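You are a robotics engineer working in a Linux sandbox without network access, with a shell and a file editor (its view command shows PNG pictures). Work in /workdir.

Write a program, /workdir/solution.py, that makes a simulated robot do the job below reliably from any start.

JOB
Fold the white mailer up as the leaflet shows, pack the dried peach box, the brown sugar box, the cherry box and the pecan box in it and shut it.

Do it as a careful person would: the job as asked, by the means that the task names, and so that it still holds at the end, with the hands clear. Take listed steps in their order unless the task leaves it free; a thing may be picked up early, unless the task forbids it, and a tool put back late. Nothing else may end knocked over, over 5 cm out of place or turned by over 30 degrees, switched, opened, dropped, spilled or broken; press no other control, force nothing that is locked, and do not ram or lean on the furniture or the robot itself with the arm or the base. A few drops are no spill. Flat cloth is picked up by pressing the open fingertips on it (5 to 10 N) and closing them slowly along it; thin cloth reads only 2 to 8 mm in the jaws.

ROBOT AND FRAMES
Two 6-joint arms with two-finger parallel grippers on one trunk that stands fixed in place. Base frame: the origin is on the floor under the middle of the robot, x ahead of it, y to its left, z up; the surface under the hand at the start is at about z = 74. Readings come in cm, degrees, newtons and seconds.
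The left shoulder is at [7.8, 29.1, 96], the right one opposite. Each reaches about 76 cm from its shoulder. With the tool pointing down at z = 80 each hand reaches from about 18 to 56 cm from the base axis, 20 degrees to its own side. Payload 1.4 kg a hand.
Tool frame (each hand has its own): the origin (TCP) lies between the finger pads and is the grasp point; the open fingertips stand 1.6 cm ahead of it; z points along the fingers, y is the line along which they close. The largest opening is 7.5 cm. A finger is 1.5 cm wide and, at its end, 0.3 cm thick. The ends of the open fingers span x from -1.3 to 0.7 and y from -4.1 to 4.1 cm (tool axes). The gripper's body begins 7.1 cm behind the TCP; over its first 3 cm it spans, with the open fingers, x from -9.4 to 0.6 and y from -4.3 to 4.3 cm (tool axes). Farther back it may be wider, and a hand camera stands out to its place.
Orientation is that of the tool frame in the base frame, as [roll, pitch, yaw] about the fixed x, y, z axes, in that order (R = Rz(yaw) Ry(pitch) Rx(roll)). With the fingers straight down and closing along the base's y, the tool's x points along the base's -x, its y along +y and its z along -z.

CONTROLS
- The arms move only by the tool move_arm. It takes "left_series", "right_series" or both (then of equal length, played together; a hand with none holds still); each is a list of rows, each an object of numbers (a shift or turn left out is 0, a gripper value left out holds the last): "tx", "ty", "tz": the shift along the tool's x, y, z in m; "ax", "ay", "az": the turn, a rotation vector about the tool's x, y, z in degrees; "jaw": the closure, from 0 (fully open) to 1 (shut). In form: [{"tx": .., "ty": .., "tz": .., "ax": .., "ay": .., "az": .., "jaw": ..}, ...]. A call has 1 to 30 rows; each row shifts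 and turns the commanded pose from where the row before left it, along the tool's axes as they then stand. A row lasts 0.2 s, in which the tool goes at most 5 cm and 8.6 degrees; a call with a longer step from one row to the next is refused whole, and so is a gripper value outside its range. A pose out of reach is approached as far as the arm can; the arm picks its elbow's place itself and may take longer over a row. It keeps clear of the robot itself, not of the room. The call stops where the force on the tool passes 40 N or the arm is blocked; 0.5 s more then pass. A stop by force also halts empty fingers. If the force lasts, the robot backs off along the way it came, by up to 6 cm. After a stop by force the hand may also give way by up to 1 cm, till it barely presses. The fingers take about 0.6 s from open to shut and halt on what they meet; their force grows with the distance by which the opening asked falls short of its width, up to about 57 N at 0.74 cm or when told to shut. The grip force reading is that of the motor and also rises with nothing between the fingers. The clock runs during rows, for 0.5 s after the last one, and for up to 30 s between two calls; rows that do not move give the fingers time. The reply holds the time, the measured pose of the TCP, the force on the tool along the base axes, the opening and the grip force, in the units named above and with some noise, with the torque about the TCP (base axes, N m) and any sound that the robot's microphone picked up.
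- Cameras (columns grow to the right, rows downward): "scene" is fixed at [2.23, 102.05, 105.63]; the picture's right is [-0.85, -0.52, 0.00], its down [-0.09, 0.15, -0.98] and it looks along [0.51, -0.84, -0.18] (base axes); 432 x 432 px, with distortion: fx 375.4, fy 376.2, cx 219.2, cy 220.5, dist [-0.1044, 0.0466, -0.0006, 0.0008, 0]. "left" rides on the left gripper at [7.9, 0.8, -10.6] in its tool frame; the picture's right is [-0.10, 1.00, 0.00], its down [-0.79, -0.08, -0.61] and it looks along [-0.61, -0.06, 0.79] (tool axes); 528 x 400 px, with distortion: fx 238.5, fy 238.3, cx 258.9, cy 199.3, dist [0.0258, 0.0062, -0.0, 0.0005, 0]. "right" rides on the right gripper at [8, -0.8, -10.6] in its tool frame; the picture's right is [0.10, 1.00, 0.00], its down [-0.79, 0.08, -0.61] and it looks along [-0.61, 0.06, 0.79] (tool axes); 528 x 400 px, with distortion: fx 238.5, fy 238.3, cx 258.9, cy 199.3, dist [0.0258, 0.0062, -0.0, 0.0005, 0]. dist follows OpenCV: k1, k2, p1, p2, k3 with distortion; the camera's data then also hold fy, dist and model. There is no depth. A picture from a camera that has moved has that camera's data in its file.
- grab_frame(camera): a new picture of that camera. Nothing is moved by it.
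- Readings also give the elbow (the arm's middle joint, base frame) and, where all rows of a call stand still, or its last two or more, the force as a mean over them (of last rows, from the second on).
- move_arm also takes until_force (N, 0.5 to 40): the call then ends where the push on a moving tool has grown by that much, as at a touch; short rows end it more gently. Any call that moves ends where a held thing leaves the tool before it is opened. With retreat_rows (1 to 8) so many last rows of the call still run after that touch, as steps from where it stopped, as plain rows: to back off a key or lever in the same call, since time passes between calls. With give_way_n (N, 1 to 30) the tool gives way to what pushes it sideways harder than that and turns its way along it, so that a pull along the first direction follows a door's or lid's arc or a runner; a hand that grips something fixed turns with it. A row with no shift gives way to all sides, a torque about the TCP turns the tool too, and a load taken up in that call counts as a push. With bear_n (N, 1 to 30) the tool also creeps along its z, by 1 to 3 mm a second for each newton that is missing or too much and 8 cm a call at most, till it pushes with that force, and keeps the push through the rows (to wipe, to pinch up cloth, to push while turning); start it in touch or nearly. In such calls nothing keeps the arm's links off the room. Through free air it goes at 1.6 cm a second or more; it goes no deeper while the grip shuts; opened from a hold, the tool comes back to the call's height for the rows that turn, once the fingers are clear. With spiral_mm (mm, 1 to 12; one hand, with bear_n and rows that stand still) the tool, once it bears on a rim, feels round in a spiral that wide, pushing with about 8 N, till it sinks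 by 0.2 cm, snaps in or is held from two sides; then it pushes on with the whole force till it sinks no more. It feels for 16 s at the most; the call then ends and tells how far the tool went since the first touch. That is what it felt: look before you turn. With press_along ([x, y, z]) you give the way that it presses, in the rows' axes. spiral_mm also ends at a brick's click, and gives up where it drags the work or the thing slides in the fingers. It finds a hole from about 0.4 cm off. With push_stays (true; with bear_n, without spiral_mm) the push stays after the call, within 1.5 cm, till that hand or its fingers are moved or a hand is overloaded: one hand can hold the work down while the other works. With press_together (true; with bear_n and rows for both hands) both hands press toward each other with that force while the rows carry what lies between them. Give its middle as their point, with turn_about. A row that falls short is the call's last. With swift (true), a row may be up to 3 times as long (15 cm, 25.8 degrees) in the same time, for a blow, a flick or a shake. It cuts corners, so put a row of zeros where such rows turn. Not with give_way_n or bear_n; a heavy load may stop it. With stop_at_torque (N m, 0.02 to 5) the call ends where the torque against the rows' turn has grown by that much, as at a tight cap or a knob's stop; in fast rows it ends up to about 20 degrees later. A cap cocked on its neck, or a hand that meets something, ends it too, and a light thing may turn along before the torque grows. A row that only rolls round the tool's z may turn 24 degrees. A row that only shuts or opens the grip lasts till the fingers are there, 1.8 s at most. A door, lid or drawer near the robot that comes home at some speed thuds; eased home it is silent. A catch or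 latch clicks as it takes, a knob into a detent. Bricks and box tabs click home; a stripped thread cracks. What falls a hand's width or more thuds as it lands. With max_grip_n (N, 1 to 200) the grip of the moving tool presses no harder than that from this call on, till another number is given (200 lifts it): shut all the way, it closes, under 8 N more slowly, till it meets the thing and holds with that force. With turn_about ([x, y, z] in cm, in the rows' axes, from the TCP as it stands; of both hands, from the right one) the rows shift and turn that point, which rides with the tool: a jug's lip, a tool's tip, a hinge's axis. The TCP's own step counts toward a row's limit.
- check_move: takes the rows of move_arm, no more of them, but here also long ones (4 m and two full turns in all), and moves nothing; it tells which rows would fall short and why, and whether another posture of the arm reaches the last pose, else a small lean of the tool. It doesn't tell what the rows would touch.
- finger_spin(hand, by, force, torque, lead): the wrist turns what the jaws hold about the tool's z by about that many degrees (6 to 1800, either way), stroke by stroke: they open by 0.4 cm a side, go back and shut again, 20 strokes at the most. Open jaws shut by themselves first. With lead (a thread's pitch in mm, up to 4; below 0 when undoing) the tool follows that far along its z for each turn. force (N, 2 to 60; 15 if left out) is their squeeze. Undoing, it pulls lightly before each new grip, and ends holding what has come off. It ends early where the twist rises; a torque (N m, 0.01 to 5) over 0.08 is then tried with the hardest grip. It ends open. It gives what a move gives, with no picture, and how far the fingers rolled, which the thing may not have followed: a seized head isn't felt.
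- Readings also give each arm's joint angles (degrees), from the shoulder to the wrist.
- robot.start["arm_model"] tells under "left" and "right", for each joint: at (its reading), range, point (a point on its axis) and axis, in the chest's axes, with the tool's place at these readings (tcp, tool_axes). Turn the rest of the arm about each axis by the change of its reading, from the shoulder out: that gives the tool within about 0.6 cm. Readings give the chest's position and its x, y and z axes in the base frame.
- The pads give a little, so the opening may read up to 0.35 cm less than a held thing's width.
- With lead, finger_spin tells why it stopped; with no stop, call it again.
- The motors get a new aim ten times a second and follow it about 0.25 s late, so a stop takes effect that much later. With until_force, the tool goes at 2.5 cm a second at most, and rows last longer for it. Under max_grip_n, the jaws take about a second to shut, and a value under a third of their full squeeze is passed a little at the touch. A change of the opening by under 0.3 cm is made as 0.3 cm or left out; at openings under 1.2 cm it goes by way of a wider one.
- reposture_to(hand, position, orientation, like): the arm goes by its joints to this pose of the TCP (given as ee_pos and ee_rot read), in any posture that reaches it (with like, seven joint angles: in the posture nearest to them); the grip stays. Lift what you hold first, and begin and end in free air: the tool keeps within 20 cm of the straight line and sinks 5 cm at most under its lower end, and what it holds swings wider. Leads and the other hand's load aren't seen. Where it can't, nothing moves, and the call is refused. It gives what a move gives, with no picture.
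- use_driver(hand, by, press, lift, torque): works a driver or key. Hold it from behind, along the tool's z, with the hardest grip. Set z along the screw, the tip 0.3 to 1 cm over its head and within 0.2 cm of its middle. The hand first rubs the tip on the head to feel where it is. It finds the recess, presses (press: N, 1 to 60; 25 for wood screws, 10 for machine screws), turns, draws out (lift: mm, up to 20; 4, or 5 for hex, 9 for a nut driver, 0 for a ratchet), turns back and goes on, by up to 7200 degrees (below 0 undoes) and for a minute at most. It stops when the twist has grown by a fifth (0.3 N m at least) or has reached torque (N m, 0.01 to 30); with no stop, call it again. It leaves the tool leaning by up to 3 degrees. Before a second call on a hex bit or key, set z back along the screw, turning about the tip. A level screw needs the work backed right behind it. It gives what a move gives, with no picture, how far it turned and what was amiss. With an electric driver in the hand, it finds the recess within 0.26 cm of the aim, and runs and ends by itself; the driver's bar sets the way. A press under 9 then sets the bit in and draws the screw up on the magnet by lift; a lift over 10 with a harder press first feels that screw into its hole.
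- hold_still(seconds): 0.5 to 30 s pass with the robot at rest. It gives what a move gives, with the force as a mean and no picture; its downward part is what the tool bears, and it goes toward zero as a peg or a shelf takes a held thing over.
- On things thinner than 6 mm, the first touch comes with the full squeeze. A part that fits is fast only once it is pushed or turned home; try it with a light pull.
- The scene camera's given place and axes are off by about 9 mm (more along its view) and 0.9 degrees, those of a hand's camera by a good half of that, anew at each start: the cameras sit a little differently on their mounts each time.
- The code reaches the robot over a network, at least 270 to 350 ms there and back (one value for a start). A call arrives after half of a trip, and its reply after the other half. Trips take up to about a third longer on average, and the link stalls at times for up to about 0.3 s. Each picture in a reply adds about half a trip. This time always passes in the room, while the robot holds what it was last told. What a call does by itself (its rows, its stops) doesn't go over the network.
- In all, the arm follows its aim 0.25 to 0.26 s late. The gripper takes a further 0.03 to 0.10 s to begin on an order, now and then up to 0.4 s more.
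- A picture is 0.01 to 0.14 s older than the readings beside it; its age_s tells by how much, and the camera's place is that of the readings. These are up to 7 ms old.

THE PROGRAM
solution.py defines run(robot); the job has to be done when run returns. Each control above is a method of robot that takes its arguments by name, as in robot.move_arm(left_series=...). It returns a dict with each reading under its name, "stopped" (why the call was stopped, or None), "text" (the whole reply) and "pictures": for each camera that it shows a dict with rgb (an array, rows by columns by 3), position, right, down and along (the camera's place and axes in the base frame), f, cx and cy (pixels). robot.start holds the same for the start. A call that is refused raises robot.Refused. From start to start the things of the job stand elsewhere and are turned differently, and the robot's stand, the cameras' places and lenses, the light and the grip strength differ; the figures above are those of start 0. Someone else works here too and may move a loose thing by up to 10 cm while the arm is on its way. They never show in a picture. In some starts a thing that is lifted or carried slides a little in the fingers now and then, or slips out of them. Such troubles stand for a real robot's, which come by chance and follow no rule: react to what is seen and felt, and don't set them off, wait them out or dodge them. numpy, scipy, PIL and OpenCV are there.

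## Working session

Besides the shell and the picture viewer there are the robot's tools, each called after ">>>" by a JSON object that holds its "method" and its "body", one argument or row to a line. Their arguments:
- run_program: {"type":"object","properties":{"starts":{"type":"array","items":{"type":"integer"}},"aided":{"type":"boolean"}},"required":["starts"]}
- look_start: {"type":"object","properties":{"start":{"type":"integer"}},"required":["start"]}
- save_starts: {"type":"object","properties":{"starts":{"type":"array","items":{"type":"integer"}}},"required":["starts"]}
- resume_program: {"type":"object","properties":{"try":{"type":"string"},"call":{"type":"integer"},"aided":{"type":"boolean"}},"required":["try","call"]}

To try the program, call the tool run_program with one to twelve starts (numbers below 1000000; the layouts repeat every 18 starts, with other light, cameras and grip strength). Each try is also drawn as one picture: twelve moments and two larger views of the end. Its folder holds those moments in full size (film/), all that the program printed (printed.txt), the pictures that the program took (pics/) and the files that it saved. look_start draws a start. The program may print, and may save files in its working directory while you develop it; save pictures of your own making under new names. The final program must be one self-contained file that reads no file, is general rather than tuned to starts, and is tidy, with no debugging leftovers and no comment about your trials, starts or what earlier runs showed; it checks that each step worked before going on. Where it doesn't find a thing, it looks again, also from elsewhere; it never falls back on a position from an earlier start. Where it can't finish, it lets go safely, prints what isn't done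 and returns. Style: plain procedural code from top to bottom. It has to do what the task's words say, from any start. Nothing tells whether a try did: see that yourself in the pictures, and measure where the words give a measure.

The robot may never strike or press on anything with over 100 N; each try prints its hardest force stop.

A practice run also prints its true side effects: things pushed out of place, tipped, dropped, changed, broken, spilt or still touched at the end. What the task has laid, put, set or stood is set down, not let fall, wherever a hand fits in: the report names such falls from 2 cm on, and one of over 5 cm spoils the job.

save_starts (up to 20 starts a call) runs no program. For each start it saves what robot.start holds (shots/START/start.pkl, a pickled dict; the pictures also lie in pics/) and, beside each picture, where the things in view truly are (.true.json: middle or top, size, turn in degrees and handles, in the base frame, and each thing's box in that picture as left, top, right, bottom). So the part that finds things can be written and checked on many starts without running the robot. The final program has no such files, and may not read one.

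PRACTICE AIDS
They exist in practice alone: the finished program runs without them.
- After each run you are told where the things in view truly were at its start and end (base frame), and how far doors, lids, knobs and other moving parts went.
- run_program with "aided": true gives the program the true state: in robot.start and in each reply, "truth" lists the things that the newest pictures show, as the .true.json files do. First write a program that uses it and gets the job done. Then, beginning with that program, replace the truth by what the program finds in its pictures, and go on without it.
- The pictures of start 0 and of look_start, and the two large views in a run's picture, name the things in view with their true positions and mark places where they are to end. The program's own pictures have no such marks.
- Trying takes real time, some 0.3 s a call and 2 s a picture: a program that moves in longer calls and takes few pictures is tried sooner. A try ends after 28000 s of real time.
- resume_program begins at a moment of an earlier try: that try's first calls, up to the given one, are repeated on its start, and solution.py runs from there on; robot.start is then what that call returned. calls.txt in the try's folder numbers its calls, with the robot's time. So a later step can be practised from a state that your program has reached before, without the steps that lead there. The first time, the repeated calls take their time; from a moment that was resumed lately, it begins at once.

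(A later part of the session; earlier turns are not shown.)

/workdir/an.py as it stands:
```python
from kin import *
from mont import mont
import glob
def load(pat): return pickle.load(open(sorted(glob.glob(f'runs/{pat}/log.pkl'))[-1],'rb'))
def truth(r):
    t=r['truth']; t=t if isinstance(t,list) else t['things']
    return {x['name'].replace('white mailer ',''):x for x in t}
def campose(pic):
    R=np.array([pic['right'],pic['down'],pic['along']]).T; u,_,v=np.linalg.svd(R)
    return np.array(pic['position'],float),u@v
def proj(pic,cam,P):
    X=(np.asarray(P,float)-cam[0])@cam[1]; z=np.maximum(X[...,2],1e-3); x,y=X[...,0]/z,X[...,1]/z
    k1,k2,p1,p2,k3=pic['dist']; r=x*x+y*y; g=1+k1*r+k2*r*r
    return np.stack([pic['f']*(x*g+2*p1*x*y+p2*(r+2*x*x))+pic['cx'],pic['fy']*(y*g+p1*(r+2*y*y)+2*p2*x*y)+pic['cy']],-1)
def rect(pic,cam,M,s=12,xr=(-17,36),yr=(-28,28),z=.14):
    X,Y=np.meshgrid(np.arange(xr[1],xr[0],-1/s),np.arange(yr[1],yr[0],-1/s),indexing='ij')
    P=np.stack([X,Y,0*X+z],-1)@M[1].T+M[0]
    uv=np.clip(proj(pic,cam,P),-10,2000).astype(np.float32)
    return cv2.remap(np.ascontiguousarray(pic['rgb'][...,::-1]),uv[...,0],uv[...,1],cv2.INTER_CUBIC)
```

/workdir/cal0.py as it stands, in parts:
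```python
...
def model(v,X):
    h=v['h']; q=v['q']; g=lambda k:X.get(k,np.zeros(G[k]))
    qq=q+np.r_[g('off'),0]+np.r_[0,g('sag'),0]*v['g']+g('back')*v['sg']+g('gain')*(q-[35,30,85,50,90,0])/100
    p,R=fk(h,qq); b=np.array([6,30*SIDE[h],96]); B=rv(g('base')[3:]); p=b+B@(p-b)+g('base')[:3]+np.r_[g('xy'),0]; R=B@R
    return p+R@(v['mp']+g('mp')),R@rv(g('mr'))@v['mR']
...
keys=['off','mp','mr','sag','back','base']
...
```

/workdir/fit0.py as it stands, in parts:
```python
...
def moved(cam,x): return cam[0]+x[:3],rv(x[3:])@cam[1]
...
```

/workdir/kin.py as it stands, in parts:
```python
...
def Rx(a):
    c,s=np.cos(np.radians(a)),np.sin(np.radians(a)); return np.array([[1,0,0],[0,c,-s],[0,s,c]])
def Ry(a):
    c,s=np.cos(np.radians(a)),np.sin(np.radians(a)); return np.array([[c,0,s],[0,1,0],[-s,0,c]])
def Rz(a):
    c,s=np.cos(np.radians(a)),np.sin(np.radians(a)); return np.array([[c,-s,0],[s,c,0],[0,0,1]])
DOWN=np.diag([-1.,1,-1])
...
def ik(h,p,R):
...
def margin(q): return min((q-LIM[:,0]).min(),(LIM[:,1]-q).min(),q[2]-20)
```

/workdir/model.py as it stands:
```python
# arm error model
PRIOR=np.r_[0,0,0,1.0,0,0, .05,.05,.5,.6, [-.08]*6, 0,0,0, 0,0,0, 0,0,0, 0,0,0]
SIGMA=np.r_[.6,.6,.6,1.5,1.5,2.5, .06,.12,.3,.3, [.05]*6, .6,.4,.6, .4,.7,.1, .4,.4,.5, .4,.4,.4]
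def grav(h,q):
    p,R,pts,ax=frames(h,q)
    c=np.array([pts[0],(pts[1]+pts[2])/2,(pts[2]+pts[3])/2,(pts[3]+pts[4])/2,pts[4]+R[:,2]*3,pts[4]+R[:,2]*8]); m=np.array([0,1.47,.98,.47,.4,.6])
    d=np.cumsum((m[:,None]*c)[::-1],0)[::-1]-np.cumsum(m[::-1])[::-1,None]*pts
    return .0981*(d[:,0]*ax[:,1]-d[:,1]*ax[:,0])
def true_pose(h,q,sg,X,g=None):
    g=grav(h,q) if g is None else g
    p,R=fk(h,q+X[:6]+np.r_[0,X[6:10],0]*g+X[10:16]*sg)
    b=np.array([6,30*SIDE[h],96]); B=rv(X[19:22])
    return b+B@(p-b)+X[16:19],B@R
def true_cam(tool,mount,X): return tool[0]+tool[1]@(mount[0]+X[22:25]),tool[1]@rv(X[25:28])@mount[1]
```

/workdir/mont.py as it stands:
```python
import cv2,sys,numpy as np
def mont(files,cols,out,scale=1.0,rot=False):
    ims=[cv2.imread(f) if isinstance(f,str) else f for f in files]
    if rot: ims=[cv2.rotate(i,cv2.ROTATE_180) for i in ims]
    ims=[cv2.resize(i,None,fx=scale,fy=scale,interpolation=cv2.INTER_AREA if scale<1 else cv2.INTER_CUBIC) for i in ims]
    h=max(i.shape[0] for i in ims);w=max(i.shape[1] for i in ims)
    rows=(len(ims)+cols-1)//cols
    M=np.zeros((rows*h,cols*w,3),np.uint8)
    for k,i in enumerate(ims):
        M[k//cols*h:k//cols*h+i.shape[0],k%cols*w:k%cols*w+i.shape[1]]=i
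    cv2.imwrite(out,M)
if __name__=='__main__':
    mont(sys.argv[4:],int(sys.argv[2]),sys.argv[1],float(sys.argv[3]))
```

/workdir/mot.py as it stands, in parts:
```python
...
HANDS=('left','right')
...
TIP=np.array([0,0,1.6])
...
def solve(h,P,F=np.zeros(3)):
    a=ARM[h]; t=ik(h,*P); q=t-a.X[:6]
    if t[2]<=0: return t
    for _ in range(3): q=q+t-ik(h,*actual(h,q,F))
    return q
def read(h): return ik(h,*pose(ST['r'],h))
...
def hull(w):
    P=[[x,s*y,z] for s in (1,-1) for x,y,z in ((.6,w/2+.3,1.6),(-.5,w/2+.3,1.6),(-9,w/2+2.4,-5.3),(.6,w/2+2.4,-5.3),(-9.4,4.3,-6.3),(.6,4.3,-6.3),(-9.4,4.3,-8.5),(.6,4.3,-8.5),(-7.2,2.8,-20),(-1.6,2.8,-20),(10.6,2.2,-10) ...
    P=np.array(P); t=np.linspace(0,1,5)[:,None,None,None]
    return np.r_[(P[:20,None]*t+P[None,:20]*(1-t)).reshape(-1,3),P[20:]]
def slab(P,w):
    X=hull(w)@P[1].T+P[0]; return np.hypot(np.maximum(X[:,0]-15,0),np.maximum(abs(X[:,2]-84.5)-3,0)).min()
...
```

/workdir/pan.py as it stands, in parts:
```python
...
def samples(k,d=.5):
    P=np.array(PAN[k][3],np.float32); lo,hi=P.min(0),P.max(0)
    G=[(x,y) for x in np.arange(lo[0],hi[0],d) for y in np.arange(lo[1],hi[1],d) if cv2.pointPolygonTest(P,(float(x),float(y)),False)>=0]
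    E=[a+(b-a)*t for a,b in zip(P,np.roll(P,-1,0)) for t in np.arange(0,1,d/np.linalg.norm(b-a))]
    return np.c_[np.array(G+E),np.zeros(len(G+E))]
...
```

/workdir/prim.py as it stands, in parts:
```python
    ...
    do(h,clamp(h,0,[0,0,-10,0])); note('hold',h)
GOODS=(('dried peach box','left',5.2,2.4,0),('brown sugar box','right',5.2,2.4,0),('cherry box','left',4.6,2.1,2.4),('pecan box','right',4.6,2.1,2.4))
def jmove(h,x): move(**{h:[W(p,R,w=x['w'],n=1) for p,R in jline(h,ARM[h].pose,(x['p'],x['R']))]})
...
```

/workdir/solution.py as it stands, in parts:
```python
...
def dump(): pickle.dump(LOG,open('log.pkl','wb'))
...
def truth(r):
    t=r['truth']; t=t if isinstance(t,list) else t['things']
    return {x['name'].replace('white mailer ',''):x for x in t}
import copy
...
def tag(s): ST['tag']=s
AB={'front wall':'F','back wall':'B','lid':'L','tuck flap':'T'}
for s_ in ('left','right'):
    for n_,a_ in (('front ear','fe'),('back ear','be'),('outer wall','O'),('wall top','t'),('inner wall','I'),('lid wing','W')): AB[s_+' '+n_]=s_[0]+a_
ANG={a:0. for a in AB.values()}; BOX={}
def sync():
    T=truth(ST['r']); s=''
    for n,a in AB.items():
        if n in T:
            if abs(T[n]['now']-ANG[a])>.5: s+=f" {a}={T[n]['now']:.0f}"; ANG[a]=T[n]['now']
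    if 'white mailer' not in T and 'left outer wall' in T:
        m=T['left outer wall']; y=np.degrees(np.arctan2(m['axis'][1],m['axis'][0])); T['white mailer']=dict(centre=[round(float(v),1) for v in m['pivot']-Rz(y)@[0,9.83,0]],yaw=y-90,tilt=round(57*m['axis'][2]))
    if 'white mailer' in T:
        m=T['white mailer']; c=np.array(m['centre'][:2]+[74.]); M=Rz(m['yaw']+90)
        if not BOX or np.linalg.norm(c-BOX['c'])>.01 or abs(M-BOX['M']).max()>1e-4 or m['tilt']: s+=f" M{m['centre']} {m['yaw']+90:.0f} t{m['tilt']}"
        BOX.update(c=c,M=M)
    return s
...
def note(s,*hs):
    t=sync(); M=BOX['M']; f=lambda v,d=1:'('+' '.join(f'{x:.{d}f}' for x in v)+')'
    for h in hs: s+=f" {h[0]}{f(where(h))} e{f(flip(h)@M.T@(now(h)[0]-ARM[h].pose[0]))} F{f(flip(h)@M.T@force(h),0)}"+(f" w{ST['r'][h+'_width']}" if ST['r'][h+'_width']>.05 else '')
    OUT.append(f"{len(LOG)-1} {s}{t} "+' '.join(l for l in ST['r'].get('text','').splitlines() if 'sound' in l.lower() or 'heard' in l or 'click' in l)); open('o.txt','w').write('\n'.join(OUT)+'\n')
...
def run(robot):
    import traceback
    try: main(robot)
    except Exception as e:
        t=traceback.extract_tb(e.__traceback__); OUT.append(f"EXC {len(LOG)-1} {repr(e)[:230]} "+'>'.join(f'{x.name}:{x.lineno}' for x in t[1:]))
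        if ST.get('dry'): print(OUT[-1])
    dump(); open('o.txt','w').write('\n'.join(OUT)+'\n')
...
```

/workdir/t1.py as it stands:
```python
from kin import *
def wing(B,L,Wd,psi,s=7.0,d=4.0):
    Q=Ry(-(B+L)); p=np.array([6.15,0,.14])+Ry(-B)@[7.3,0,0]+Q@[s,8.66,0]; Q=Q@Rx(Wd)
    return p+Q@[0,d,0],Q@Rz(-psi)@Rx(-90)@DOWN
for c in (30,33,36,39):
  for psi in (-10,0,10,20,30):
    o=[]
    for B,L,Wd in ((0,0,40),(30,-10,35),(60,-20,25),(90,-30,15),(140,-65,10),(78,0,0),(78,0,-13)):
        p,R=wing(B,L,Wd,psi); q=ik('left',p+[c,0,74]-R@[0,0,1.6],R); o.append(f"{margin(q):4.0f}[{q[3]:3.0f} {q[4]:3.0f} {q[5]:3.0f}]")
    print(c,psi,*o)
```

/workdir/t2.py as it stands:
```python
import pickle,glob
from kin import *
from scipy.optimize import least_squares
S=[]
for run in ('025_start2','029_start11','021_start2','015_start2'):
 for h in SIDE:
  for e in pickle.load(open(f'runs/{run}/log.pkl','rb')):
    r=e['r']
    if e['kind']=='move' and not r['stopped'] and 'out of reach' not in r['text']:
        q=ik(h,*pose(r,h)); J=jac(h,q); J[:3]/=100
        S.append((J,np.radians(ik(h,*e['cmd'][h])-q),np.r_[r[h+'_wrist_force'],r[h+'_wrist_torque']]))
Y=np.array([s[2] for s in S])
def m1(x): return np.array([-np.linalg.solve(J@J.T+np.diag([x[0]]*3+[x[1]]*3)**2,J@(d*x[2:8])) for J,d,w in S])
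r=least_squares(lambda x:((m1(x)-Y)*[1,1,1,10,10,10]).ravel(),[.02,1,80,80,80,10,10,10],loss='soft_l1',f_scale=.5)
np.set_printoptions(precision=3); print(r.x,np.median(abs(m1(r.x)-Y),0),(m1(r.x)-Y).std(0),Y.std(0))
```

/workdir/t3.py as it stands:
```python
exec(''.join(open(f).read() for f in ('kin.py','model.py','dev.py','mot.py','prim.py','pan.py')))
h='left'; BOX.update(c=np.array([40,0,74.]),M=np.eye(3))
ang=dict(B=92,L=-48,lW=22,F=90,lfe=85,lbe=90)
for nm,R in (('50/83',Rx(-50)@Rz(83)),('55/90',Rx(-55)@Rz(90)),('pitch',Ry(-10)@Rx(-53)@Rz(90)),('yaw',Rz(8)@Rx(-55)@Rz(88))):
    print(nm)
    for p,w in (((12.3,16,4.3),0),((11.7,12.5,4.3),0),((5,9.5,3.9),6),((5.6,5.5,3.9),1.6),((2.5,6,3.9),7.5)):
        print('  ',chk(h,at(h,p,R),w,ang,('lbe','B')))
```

```bash
cd /workdir && cat > t6.py <<'E'
exec(''.join(open(f).read() for f in 'kin.py model.py dev.py mot.py pan.py prim.py'.split()))
import an, fit0
L=pickle.load(open('runs/076_start2/log.pkl','rb')); h='left'
Q=np.unique(np.array([e['arm'][k]['q'] for e in L if 'arm' in e for k in HANDS if e['arm'][k]['pose'][0][2]<90]).round(),axis=0)[::3]
pic=L[0]['r']['pictures'][h]; mount=pickle.load(open('CAL.pkl','rb'))['003_start2',h][1]
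def J(f): 
    f0=f(PRIOR); return np.array([(f(PRIOR+d*.01)-f0)/.01 for d in np.diag(SIGMA)]).T
def tipf(q): 
    g=grav(h,q)
    def f(X): p,R=true_pose(h,q,np.zeros(6),X,g); return p+R@TIP
    return f
JT=np.vstack([J(tipf(q)) for q in Q]); print(len(Q),Q.min(0),Q.max(0))
P,N,_=fit0.samples(fit0.SEG); rng=np.random.default_rng(0); C=[]
while len(C)<500:
    v=np.round([rng.uniform(26,50),rng.uniform(-12,24),rng.uniform(9,22),5*rng.integers(-22,22),5*rng.integers(-8,4),5*rng.integers(-9,5)])
    p=v[:3]+[0,0,74]; R=Ry(v[4])@Rx(v[5])@Rz(v[3])@DOWN; q=ik(h,p,R)
    H=hull(0)@R.T+p
    if margin(q)<7 or not 25<q[4]<150 or slab((p,R),0)<4 or H[:,2].min()<81 or H[:,0].max()>57: continue
    cam=true_cam((p,R),mount,PRIOR); cnt=[]
    for c in ((28,10),(40,-8),(40,12),(28,-6),(34,3)):
        X=P+[*c,74]; u=an.proj(pic,cam,X); ok=(u>8).all(1)&(u[:,0]<520)&((u[:,1]<170)|((abs(u[:,0]-259)>(u[:,1]-150)*.9)&(u[:,1]<300)))&(np.linalg.norm(X-cam[0],axis=1)<45); cnt.append(ok.sum())
    if min(cnt)<110: continue
    g=grav(h,q); sg=rng.choice([-1,1],6)
    j=J(lambda Z:an.proj(pic,true_cam(true_pose(h,q,sg,Z,g),mount,Z),X[ok][::5]).ravel())*.6
    C.append((v,q,j.T@j))
j=J(lambda Z:an.proj(pic,true_cam((np.zeros(3),np.eye(3)),mount,Z),[[.57,0,1.6],[.57,3.9,1.6],[.57,-3.9,1.6]]).ravel())*1.5
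I0=np.eye(28)+j.T@j; S=[]; M=JT.T@JT/len(Q)
cost=lambda S:np.sqrt(np.trace(np.linalg.solve(I0+sum(C[i][2] for i in S),M)))
for n in range(10):
    S.append(min(range(len(C)),key=lambda i:cost(S+[i]))); print(n+1,round(cost(S),3),end='; ')
for n in range(20): S=S[1:]; S.append(min((i for i in range(len(C)) if i not in S),key=lambda i:cost(S+[i])))
print(cost(S))
for i in sorted(S,key=lambda i:C[i][0][3]): print(C[i][0].astype(int).tolist(),C[i][1].round())
E
python3 t6.py
```

```text
66 [-12.  -4.  42. -80.  27. -81.] [ 56.  77. 150.  74. 141. 121.]
1 0.325; 2 0.222; 3 0.167; 4 0.133; 5 0.116; 6 0.099; 7 0.088; 8 0.08; 9 0.074; 10 0.069; 0.06703882080747896
[47, 21, 17, -110, 10, -20] [  10.   39.   67.   80.   69. -100.]
[40, 17, 9, -95, -20, -45] [  9.  13. 137.   2.  48. -84.]
[45, 13, 15, -95, -5, 20] [ 36.  49.  61.  78. 109. -57.]
[40, 16, 9, -85, 15, -45] [  8.  36.  97.  53.  43. -74.]
[30, 17, 12, -50, -15, -10] [ 31.  -1. 133.  29.  89. -20.]
[35, 7, 9, -30, -35, -25] [ 38.  10. 140. -12.  89.   0.]
[27, 3, 15, -10, 10, 10] [47. 39. 76. 79. 90. 37.]
[46, 21, 14, 65, 15, -40] [-6. 53. 68. 79. 52. 57.]
[40, -7, 17, 70, 5, -10] [ 39.  49.  53.  75.  79. 110.]
[36, 16, 13, 105, -10, -40] [  0.  13. 136.  21.  50. 105.]
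```

```bash
cd /workdir && cat > t5.py <<'E'
from an import *
import json
ims=[]
for n in ('dried peach box','cherry box','brown sugar box','pecan box'):
    C=[]
    for f in glob.glob('shots/*/pics/*t.true.json'):
        t=json.load(open(f)); t=t if isinstance(t,list) else t['things']
        for x in t:
            if x['name']==n:
                b=[v for k,v in x.items() if 'box' in k][0]; C.append(((b[2]-b[0])*(b[3]-b[1]),f,b))
    for _,f,b in sorted(C)[-6:]:
        im=cv2.imread(f.replace('.true.json','.png')); ims.append(cv2.resize(cv2.getRectSubPix(im,(100,100),((b[0]+b[2])/2,(b[1]+b[3])/2)),None,fx=2,fy=2,interpolation=cv2.INTER_CUBIC))
mont(ims,6,'v/m.png')
E
python3 t5.py
```

```text
Traceback (most recent call last):
  File "/workdir/t5.py", line 10, in <module>
    b=[v for k,v in x.items() if 'box' in k][0]; C.append(((b[2]-b[0])*(b[3]-b[1]),f,b))
      ~~~~~~~~~~~~~~~~~~~~~~~~~~~~~~~~~~~~~~^^^
IndexError: list index out of range
```

View /workdir/v/m.png

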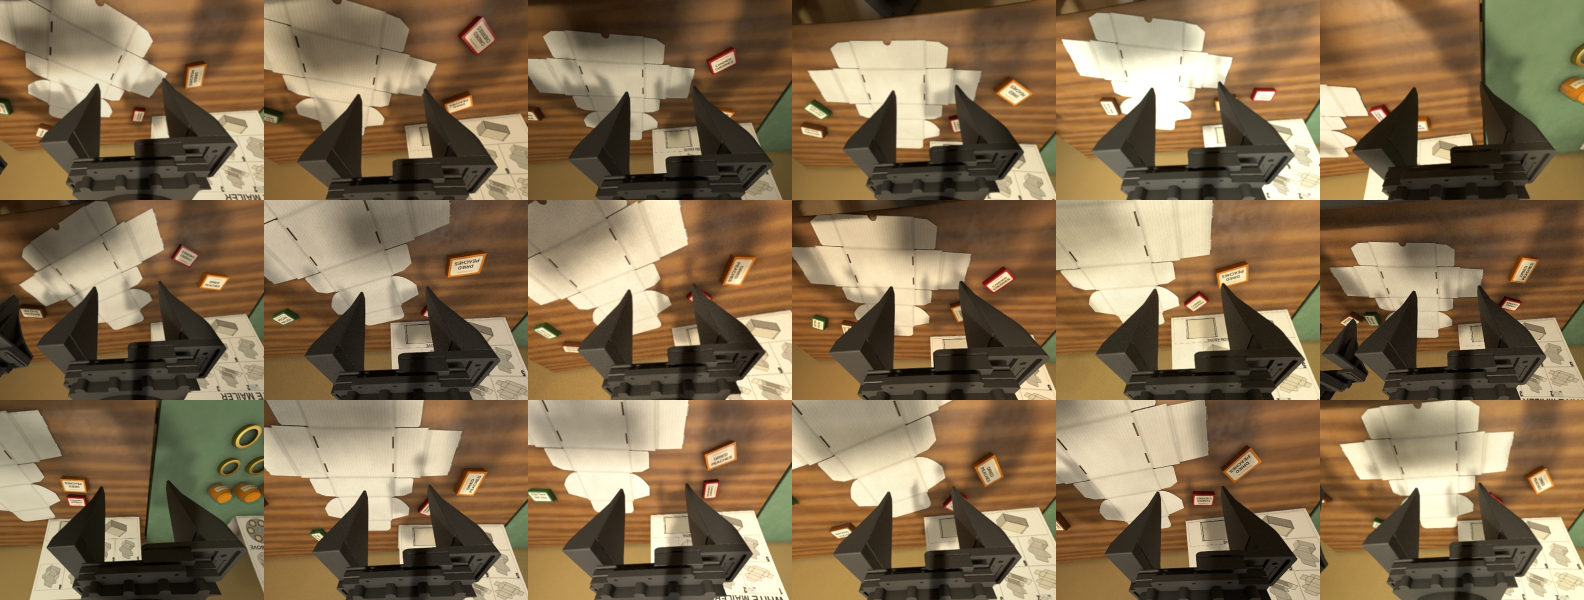

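```bash
mkdir -p /workdir/src && cd /workdir/src && cat > a_base.py <<'E'
"""Folds the white mailer, packs the four boxes in it and shuts it.

The arms are soft and their readings are off, so they are first calibrated on the flat blank. After that every
step is followed by a look with both hand cameras, and is repeated if the mailer is not as it should be.
Lengths are in cm, angles in degrees, forces in N and torques in N cm. A pose is a pair (position, rotation).
"""
import re
from types import SimpleNamespace

import cv2
import numpy as np
from scipy.ndimage import map_coordinates
from scipy.optimize import least_squares
from scipy.spatial.transform import Rotation

HANDS = ('left', 'right')
SIDE = {'left': 1, 'right': -1}
OTHER = {'left': 'right', 'right': 'left'}
TABLE = 74.0
UP = np.array([0, 0, 1.0])
DOWN = np.diag([-1.0, 1, -1])
TIP = np.array([0, 0, 1.6])
OPEN = 7.5


class Trouble(Exception):
    """A step did not go as planned and may be tried again."""


class Unfinished(Exception):
    """The job cannot be carried on."""


# ---------------------------------------------------------------- geometry

def rot_x(angle):
    c, s = np.cos(np.radians(angle)), np.sin(np.radians(angle))
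    return np.array([[1, 0, 0], [0, c, -s], [0, s, c]])


def rot_y(angle):
    c, s = np.cos(np.radians(angle)), np.sin(np.radians(angle))
    return np.array([[c, 0, s], [0, 1, 0], [-s, 0, c]])


def rot_z(angle):
    c, s = np.cos(np.radians(angle)), np.sin(np.radians(angle))
    return np.array([[c, -s, 0], [s, c, 0], [0, 0, 1]])


def sin(angle):
    return np.sin(np.radians(angle))


def cos(angle):
    return np.cos(np.radians(angle))


def norm(vectors):
    return np.linalg.norm(vectors, axis=-1)


def turned(vector):
    return cv2.Rodrigues(np.radians(np.array(vector, float)))[0]


def turn_vector(rotation):
    return Rotation.from_matrix(rotation).as_rotvec(degrees=True)


def mirror(hand):
    """Motions are written for the left hand; this reflects them for the right one."""
    return np.diag([1.0, SIDE[hand], 1])


def steps_needed(start, end, shift, turn):
    angle = norm(turn_vector(start[1].T @ end[1]))
    return int(max(1, np.ceil(norm(end[0] - start[0]) / shift), np.ceil(angle / turn)))


def between(start, end, count):
    """Evenly spaced poses after start, up to end."""
    turn = turn_vector(start[1].T @ end[1])
    return [(start[0] + (end[0] - start[0]) * t, start[1] @ turned(turn * t)) for t in np.arange(1, count + 1) / count]


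def through(keys, count):
    """Interpolates a list of key values, with count steps from each to the next."""
    return [step for a, b in zip(keys, keys[1:]) for step in np.linspace(a, b, count + 1)[1:]]


# ---------------------------------------------------------------- the arms

UPPER_ARM, FOREARM, ELBOW_BEND, WRIST, HAND, CRANK = 26.4, 25.224, 13.76, 7.39, 16.64, 4.40
LIMITS = np.array([[-148, 173], [-88, 118], [18, 175], [-88, 88], [12, 168], [-118, 118]], float)
STIFFNESS = np.array([80, 80, 80, 10, 10, 10.0])  # of the joints, N m per radian

# What the readings miss, and its spread: joint offsets (6), sag under load (4), play (6),
# shift and turn of the arm's base (3, 3), shift and turn of the hand's camera (3, 3).
USUAL_ERRORS = np.r_[0, 0, 0, 1, 0, 0, .05, .05, .5, .6, [-.08] * 6, [0] * 12]
ERROR_SPREAD = np.r_[.6, .6, .6, 1.5, 1.5, 2.5, .06, .12, .3, .3, [.05] * 6,
                     .6, .4, .6, .4, .7, .1, .4, .4, .5, .4, .4, .4]


def shoulder(hand):
    return np.array([6, 30 * SIDE[hand], 96.0])


def skeleton(hand, joints):
    """The tool's pose, with a point on each joint's axis and that axis."""
    side, base = SIDE[hand], shoulder(hand)
    plane = rot_z(-side * joints[0])
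    upper = base + plane @ [2, 0, 0]
    elbow = upper + plane @ rot_y(joints[1]) @ [0, 0, UPPER_ARM]
    wrist = elbow + plane @ rot_y(joints[1] + joints[2] - ELBOW_BEND) @ [0, 0, FOREARM]
    pitched = plane @ rot_y(joints[1] + joints[2] + joints[3])
    knuckle = wrist + pitched @ [0, 0, WRIST]
    tool = pitched @ rot_x(-side * (joints[4] - 90)) @ rot_z(-side * joints[5])
    points = np.array([base, upper, elbow, wrist, knuckle, knuckle])
    axes = np.array([-side * UP, plane[:, 1], plane[:, 1], plane[:, 1], -side * pitched[:, 0], -side * tool[:, 2]])
    return knuckle + tool @ [CRANK, 0, HAND], tool, points, axes


def forward(hand, joints):
    return skeleton(hand, joints)[:2]


def inverse(hand, pose):
    """Joint angles for a pose. Beyond the arm's reach, the elbow's angle falls below its limit."""
    side = SIDE[hand]
    knuckle = pose[0] - pose[1] @ [CRANK, 0, HAND] - shoulder(hand)
    heading = np.degrees(np.arctan2(knuckle[1], knuckle[0]))
    tool = rot_z(-heading) @ pose[1]
    pitch = np.degrees(np.arctan2(tool[0, 2], tool[2, 2])) % 360
    rest = rot_y(-pitch) @ tool
    roll, spin = np.degrees(np.arctan2([-rest[1, 2], -rest[0, 1]], [rest[2, 2], rest[0, 0]]))
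    out, up = norm(knuckle[:2]) - 2 - WRIST * sin(pitch), knuckle[2] - WRIST * cos(pitch)
    stretch = (out ** 2 + up ** 2 - UPPER_ARM ** 2 - FOREARM ** 2) / (2 * UPPER_ARM * FOREARM)
    bend = np.degrees(np.arccos(np.clip(stretch, -1, 1)))
    lean = np.degrees(np.arctan2(out, up) - np.arctan2(FOREARM * sin(bend), UPPER_ARM + FOREARM * cos(bend)))
    elbow = bend + ELBOW_BEND - 30 * max(stretch - 1, 0)
    return np.array([-side * heading, lean, elbow, pitch - lean - elbow, 90 - side * roll, -side * spin])


def margin(hand, pose):
    """How far the joints stay from their limits at a pose."""
    joints = inverse(hand, pose)
    return min((joints - LIMITS[:, 0]).min(), (LIMITS[:, 1] - joints).min())


def weight_torques(hand, joints):
    _, tool, points, axes = skeleton(hand, joints)
    masses = np.array([0, 1.47, .98, .47, .4, .6])[:, None]
    centres = np.array([points[0], *(points[1:4] + points[2:5]) / 2, *(points[4] + np.outer([3, 8], tool[:, 2]))])
    levers = np.cumsum((masses * centres)[::-1], 0)[::-1] - np.cumsum(masses[::-1], 0)[::-1] * points
    return .0981 * (levers[:, 0] * axes[:, 1] - levers[:, 1] * axes[:, 0])


def push_torques(hand, joints, push):
    """Joint torques for a force and a torque (six numbers) at the fingertips."""
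    position, tool, points, axes = skeleton(hand, joints)
    return (np.cross(axes, position + tool @ TIP - points) @ push[:3] + axes @ push[3:]) / 100


def true_pose(hand, joints, sense, errors, torques):
    """Where the tool really is, for joint readings and the sense in which each joint last moved."""
    position, tool = forward(hand, joints + errors[:6] + np.r_[0, errors[6:10], 0] * torques + errors[10:16] * sense)
    tilt = turned(errors[19:22])
    return shoulder(hand) + tilt @ (position - shoulder(hand)) + errors[16:19], tilt @ tool


def true_camera(tool, mount, errors):
    return tool[0] + tool[1] @ (mount[0] + errors[22:25]), tool[1] @ turned(errors[25:28]) @ mount[1]


E
cat > b_motion.py <<'E'
# ---------------------------------------------------------------- moving

LINK = SimpleNamespace(robot=None, reply=None, heard='', adrift=False)
ARM = {hand: SimpleNamespace() for hand in HANDS}


def read_pose(hand):
    angles = LINK.reply[hand + '_ee_rot']
    return np.array(LINK.reply[hand + '_ee_pos'], float), Rotation.from_euler('xyz', angles, degrees=True).as_matrix()


def opening(hand):
    return LINK.reply[hand + '_width']


def camera_pose(picture):
    left, _, right = np.linalg.svd(np.array([picture['right'], picture['down'], picture['along']]).T)
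    return np.array(picture['position'], float), left @ right


def connect(robot):
    LINK.robot, LINK.reply, LINK.heard, LINK.adrift = robot, robot.start, '', False
    for hand, arm in ARM.items():
        tool, camera = read_pose(hand), camera_pose(robot.start['pictures'][hand])
        arm.mount = tool[1].T @ (camera[0] - tool[0]), tool[1].T @ camera[1]
        arm.errors = USUAL_ERRORS
        arm.lag = np.array([.25, 1.2, .85, .85, .85, .75])  # by how much friction keeps each joint short
        arm.white = -.27  # the tint of white card in this hand's camera
        arm.width = opening(hand)
        adopt_reading(hand)


def adopt_reading(hand):
    """Takes the pose that is read as the commanded one, as the robot does after a stop."""
    arm = ARM[hand]
    arm.command = read_pose(hand)
    arm.aim, arm.sense, arm.push = inverse(hand, arm.command), np.zeros(6), np.zeros(6)
    arm.pose = loaded_pose(hand, arm.aim, arm.push)


def loaded_pose(hand, joints, push):
    arm = ARM[hand]
    joints = joints - np.r_[.05, arm.errors[6:10], .6] * push_torques(hand, joints, push)
    return true_pose(hand, joints, arm.sense, arm.errors, weight_torques(hand, joints))


def felt_force(hand):
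    """The force with which the fingertips push, from how far the joints trail their commands."""
    arm, joints = ARM[hand], inverse(hand, read_pose(hand))
    trailing = inverse(hand, arm.command) - joints - arm.lag * arm.sense
    give = np.degrees([push_torques(hand, joints, unit) / STIFFNESS for unit in np.eye(6)[:3]])
    return np.linalg.lstsq((give / arm.lag).T, trailing / arm.lag, rcond=None)[0]


def present_pose(hand):
    push = np.r_[felt_force(hand), 0, 0, 0] * ARM[hand].push.any()
    return loaded_pose(hand, inverse(hand, read_pose(hand)), push)


def command_for(hand, pose, push):
    """The command that brings the tool to a pose while it pushes, allowing for sag, softness and friction."""
    arm, wanted = ARM[hand], np.clip(inverse(hand, pose), *LIMITS.T)
    joints = wanted - arm.errors[:6]
    for _ in range(3):
        joints = joints + np.clip(wanted - inverse(hand, loaded_pose(hand, joints, push)), -8, 8)
    aim = joints + np.degrees(push_torques(hand, joints, push) / STIFFNESS)
    arm.sense = np.clip(arm.sense + (aim - arm.aim) / .1, -1, 1)
    arm.aim, arm.pose, arm.push = aim, pose, push
    dev_joints(hand, joints, pose)  #D
    return forward(hand, np.clip(aim + arm.lag * arm.sense, LIMITS[:, 0] + .5, LIMITS[:, 1] - .5))


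def way(pose=None, width=None, push=None, pace=2.5, rows=None):
    """A waypoint. What is left out stays as it is; pace is the distance per row."""
    return SimpleNamespace(pose=pose, width=width, push=push, pace=pace, rows=rows)


def row(start, end, width=None):
    values = [*start[1].T @ (end[0] - start[0]) / 100, *turn_vector(start[1].T @ end[1])]
    if width is not None:
        values.append(np.clip(1 - width / OPEN, 0, 1))
    return dict(zip(('tx', 'ty', 'tz', 'ax', 'ay', 'az', 'jaw'), map(float, values)))


def call_move(**arguments):
    """Calls move_arm and returns why it ended early, or an empty text."""
    LINK.reply = LINK.robot.move_arm(**arguments)
    lines = LINK.reply['text'].splitlines()
    LINK.heard += ' '.join(line for line in lines if 'heard' in line)
    reason = LINK.reply['stopped'] or ' '.join(line for line in lines if 'out of reach' in line)
    if reason:
        note('STOP ' + reason[:170])  #D
        LINK.adrift = True
        for hand in HANDS:
            adopt_reading(hand)
    return reason


def play(tracks, **options):
    """Plays lists of (command, width) for one or both hands together."""
    length = max(map(len, tracks.values()))
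    coarse = {hand: [(ARM[hand].command, 0)] + track + track[-1:] * length for hand, track in tracks.items()}
    fine = {hand: [] for hand in tracks}
    for i in range(length):
        count = max(steps_needed(track[i][0], track[i + 1][0], 4.8, 8.4) for track in coarse.values())
        for hand, track in coarse.items():
            fine[hand] += [(pose, track[i + 1][1]) for pose in between(track[i][0], track[i + 1][0], count)]
    while any(fine.values()):
        series = {}
        for hand, track in fine.items():
            starts = [ARM[hand].command] + [pose for pose, _ in track[:30]]
            series[hand + '_series'] = [row(start, *step) for start, step in zip(starts, track[:30])]
            ARM[hand].command = starts[-1]
        planned = {hand: dict(vars(ARM[hand])) for hand in HANDS}
        reason = call_move(**series, **options)
        if not reason:
            fine = {hand: track[30:] for hand, track in fine.items()}
        elif 'left the tool' in reason:
            # Card that gives way between closing jaws ends the call too. Grips are checked by their width.
            done = int(re.search(r'row (\d+)', reason + ' row 30')[1]) - 1
            for hand in HANDS:
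                vars(ARM[hand]).update(planned[hand], command=read_pose(hand))
                rest = fine.get(hand, [])[done:] or [(planned[hand]['command'], ARM[hand].width)]
                fine[hand] = rest[:1] * 2 + rest
        else:
            raise Trouble(reason)


def move(plans, **options):
    """Moves each hand in plans through its list of waypoints."""
    tracks = {hand: [] for hand in plans}
    for hand, ways in plans.items():
        arm = ARM[hand]
        for goal in ways:
            end = goal.pose or arm.pose
            count = goal.rows or steps_needed(arm.pose, end, goal.pace, 5)
            pushes = through([arm.push, arm.push if goal.push is None else goal.push], count)
            arm.width = arm.width if goal.width is None else goal.width
            for pose, push in zip(between(arm.pose, end, count), pushes):
                tracks[hand].append((command_for(hand, pose, push), arm.width))
    dev_tracks(tracks)  #D
    play(tracks, **options)


def go(hand, *ways, **options):
    move({hand: ways}, **options)


def swing(hand, goal):
    """Waypoints that lead to a goal by turning each joint evenly; for long ways through free air."""
    ends = [inverse(hand, ARM[hand].pose), inverse(hand, goal.pose)]
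    count = max(steps_needed(ARM[hand].pose, goal.pose, 3, 7), int(abs(ends[1] - ends[0]).max() / 7))
    poses = [forward(hand, joints) for joints in through(ends, count)[:-1]] + [goal.pose]
    return [way(pose, goal.width, np.zeros(6), rows=1 if i < count - 1 else 2) for i, pose in enumerate(poses)]


def rise(hand, height):
    position, rotation = ARM[hand].pose
    return way((position + height * UP, rotation))


def back_off(hand, distance):
    position, rotation = ARM[hand].pose
    return way((position - distance * rotation[:, 2], rotation))


def let_go(hand, width):
    """Takes the strain out of the arm, so that it does not jump, and then opens the jaws."""
    arm, here = ARM[hand], read_pose(hand)
    poses = [arm.command] + between(arm.command, here, min(steps_needed(arm.command, here, 1, 2), 28)) + [here]
    rows = [row(a, b) for a, b in zip(poses, poses[1:])] + [row(here, here, width)]
    reason = call_move(**{hand + '_series': rows})
    adopt_reading(hand)
    arm.width = width
    if reason:
        go(hand, way(rows=3))
    else:
        arm.command = here


def wait(seconds):
    LINK.reply = LINK.robot.hold_still(seconds=seconds)


def regain_commands():
    """After a stop the robot's commanded poses are known only roughly; this sets them outright."""
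    for hand in HANDS if LINK.adrift else ():
        position, rotation = ARM[hand].command
        angles = Rotation.from_matrix(rotation).as_euler('xyz', degrees=True)
        LINK.reply = LINK.robot.reposture_to(hand=hand, position=position.tolist(), orientation=angles.tolist())
    LINK.adrift = False


E
cat > c_mailer.py <<'E'
# ---------------------------------------------------------------- the mailer
# Its frame lies in the middle of its floor, on the table, with x toward the lid and y to the left.

HALF = .14  # half the card's thickness
DEPTH, WIDTH, HEIGHT, LID, FLAP = 6.15, 9.83, 7.3, 12.0, 6.67  # depth and width count from the middle


def panel_table():
    """For each panel: the panel that it hangs on, a point and the axis of its crease, and its outline when flat."""
    def both_sides(points):
        return points + [(x, -y) for x, y in points[::-1]]

    def both_ends(points):
        return points + [(-x, y) for x, y in points[::-1]]

    notch = [(-12.7, -.7), (-12.43, 0), (-12.7, .7)]
    flap = [(25.45, 8.27), (29.82, 8.27), (30.97, 7.96), (31.81, 7.12), (32.12, 5.97)]
    table = {'floor': (None, (0, 0), (1, 0), both_sides([(-6.15, 9.83), (6.15, 9.83)])),
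             'front': ('floor', (-6.15, 0), (0, 1), both_sides([(-13.43, 1), (-13.43, 9.5), (-6.15, 9.5)]) + notch),
             'back': ('floor', (6.15, 0), (0, -1), both_sides([(6.15, 9.5), (13.45, 9.5)])),
             'lid': ('back', (13.45, 0), (0, -1), both_sides([(13.45, 8.8), (25.45, 8.8)])),
             'flap': ('lid', (25.45, 0), (0, -1), both_sides(flap))}
    ear = [(6.4, 9.5), (6.4, 14.85), (6.8, 15.22), (11.65, 15.22), (13.03, 12.75), (13.2, 9.5)]
    inner = [(5.87, 17.82), (5.6, 24.88), (4.3, 24.88), (4.2, 25.2), (2.2, 25.2), (2.1, 24.88)]
    wing = [(13.75, 8.66), (13.85, 9.8), (14.25, 10.9), (15, 12), (16, 13.05), (17.2, 14.1), (18.7, 15.11),
            (22.5, 15.11), (24.75, 8.66)]
    for side, sign in SIDE.items():
        for name, parent, outline in (('front ear', 'front', [(-x, y) for x, y in ear]),
                                      ('back ear', 'back', ear),
                                      ('outer', 'floor', both_ends([(6.29, 9.83), (6.29, 17.13)])),
                                      ('top', side + ' outer', both_ends([(6.1, 17.13), (5.87, 17.82)])),
                                      ('inner', side + ' top', both_ends(inner)),
                                      ('wing', 'lid', wing)):
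            outline = [(x, sign * y) for x, y in outline]
            table[f'{side} {name}'] = (parent, outline[0], (sign, 0), outline)
    return table


PANELS = panel_table()
MAILER = dict.fromkeys(['x', 'y', 'yaw', *PANELS], 0.0)  # where it lies, and the angle of each crease


def frame(state):
    return np.array([state['x'], state['y'], TABLE]), rot_z(state['yaw'])


def panel_poses(state):
    """Shifts and rotations that take each panel from the flat blank to where it is."""
    origin, rotation = frame(state)
    poses = {None: (origin + HALF * UP, rotation)}
    for name, (parent, crease, axis, _) in PANELS.items():
        fold = rot_x(axis[0] * state[name]) if axis[0] else rot_y(axis[1] * state[name])
        crease = np.array([*crease, 0.0])
        shift, rotation = poses[parent]
        poses[name] = shift + rotation @ (crease - fold @ crease), rotation @ fold
    return np.array([poses[name][0] for name in PANELS]), np.array([poses[name][1] for name in PANELS])


def base_push(hand, push):
    """Turns a force, or a force and a torque, from the mailer's frame into the robot's."""
    push, axes = np.r_[push, np.zeros(6)], frame(MAILER)[1] @ mirror(hand)
    return np.r_[axes @ push[:3], SIDE[hand] * axes @ push[3:6]]


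def at(hand, point, attitude, tip=TIP, push=None, **more):
    """A waypoint that puts a point of the fingers (tip) on a point in the mailer's frame.

    The attitude is the hand's turn from pointing straight down. All is written for the left hand.
    """
    origin, axes = frame(MAILER)
    axes = axes @ mirror(hand)
    rotation = axes @ attitude @ DOWN @ mirror(hand)
    position = origin + axes @ point - rotation @ mirror(hand) @ tip
    return way((position, rotation), push=None if push is None else base_push(hand, push), **more)


def press(hand, push, rows=3):
    return way(push=base_push(hand, push), rows=rows)


def where(hand, tip=TIP):
    """Where a point of the fingers is now, in the terms of at()."""
    origin, axes = frame(MAILER)
    position, rotation = present_pose(hand)
    return mirror(hand) @ axes.T @ (position + rotation @ mirror(hand) @ tip - origin)


def leaning(pitch=0, roll=0, spin=0):
    """An attitude: the hand spun about itself, then leant out to its own side (roll) and toward the robot (pitch)."""
    return rot_y(-pitch) @ rot_x(-roll) @ rot_z(spin)


def over_table(hand, x, y, z, pitch, roll, spin, **more):
    """A waypoint in the robot's frame, written for the left hand, with z counted from the table."""
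    rotation = mirror(hand) @ leaning(pitch, roll, spin) @ DOWN @ mirror(hand)
    return way((mirror(hand) @ [x, y, TABLE + z], rotation), **more)


E
cat > d_calib.py <<'E'
# ---------------------------------------------------------------- pictures

def project(view, points, camera=None):
    """Pixels of points in the robot's frame."""
    position, axes = camera or view.camera
    local = (np.asarray(points, float) - position) @ axes
    flat = np.clip(local[..., :2] / np.maximum(local[..., 2:], .5), -4, 4)
    radius = np.minimum((flat ** 2).sum(-1, keepdims=True), 2.5)
    return flat * (1 + view.bend[0] * radius + view.bend[1] * radius ** 2) * view.focus + view.centre


def on_level(view, pixels, height):
    """The points, at a height above the table, that pixels show."""
    seen = flat = (pixels - view.centre) / view.focus
    for _ in range(4):
        radius = (flat ** 2).sum(-1, keepdims=True)
        flat = seen / (1 + view.bend[0] * radius + view.bend[1] * radius ** 2)
    rays = np.c_[flat, np.ones(len(flat))] @ view.camera[1].T
    return view.camera[0] + rays * (TABLE + height - view.camera[0][2]) / np.minimum(rays[:, 2:], -.05)


def sample(image, pixels):
    return map_coordinates(image, [pixels[..., 1], pixels[..., 0]], order=1)


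def free_pixels(view):
    """1 where the picture is not filled by the robot itself, else 0."""
    free = np.zeros(view.rgb.shape[:2], np.float32)
    free[2:330, 2:-2] = 1
    for hand, (tool, width) in view.hands.items():
        parts = [[(x, y, z) for x in (-9.6, .9) for y in (-4.7, 4.7) for z in (-5.5, -9)]]
        for sign in (1, -1):
            parts.append([(x, sign * (width / 2 + y), z) for x, z, thick in
                          ((.8, 1.8, .5), (-.7, 1.8, .5), (-9.2, -5, 2.8), (.8, -5, 2.8), (.8, -1.2, 1.7))
                          for y in (-.2, thick)])
        if hand != view.hand:
            parts.append([(x, y, z) for x in (-8, 11) for y in (-3, 3) for z in (-9.5, -13.5)])
        for part in parts:
            points = tool[0] + np.array(part) @ tool[1].T
            if ((points - view.camera[0]) @ view.camera[1][:, 2]).min() > 1:
                cv2.fillConvexPoly(free, cv2.convexHull(project(view, points).astype(np.int32)), 0)
        links = [*skeleton(hand, inverse(hand, tool))[2][1:5], tool[0] + tool[1] @ [-CRANK, 0, -10]]
        for point in through(links, 8):
            depth = (point - view.camera[0]) @ view.camera[1][:, 2]
            if depth > 12:
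                cv2.circle(free, project(view, point).astype(int).tolist(), int(4.5 * view.focus[0] / depth), 0, -1)
    return cv2.erode(free, np.ones((5, 5)))


def develop(view):
    """Works out, with the present calibration, where a picture was taken and what in it is white card."""
    view.hands = {hand: (true_pose(hand, joints, sense, ARM[hand].errors, torques), width)
                  for hand, (joints, sense, torques, width) in view.readings.items()}
    arm = ARM[view.hand]
    view.camera = true_camera(view.hands[view.hand][0], arm.mount, arm.errors)
    view.free = free_pixels(view)
    view.card = np.clip((view.tint - arm.white + .26) / .12, -1, 1) * view.free
    return view


def photograph(hand):
    picture = LINK.robot.grab_frame(camera=hand)['pictures'][hand]
    camera, mount = camera_pose(picture), ARM[hand].mount
    rotation = camera[1] @ mount[1].T
    readings = {}
    for each, pose in ((hand, (camera[0] - rotation @ mount[0], rotation)), (OTHER[hand], read_pose(OTHER[hand]))):
        joints = inverse(each, pose)
        readings[each] = joints, ARM[each].sense, weight_torques(each, joints), opening(each)
    dev_view(hand, picture, readings)  #D
    return make_view(hand, picture, readings)


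def make_view(hand, picture, readings):
    rgb = cv2.GaussianBlur(np.asarray(picture['rgb'], np.float32), (0, 0), .6)
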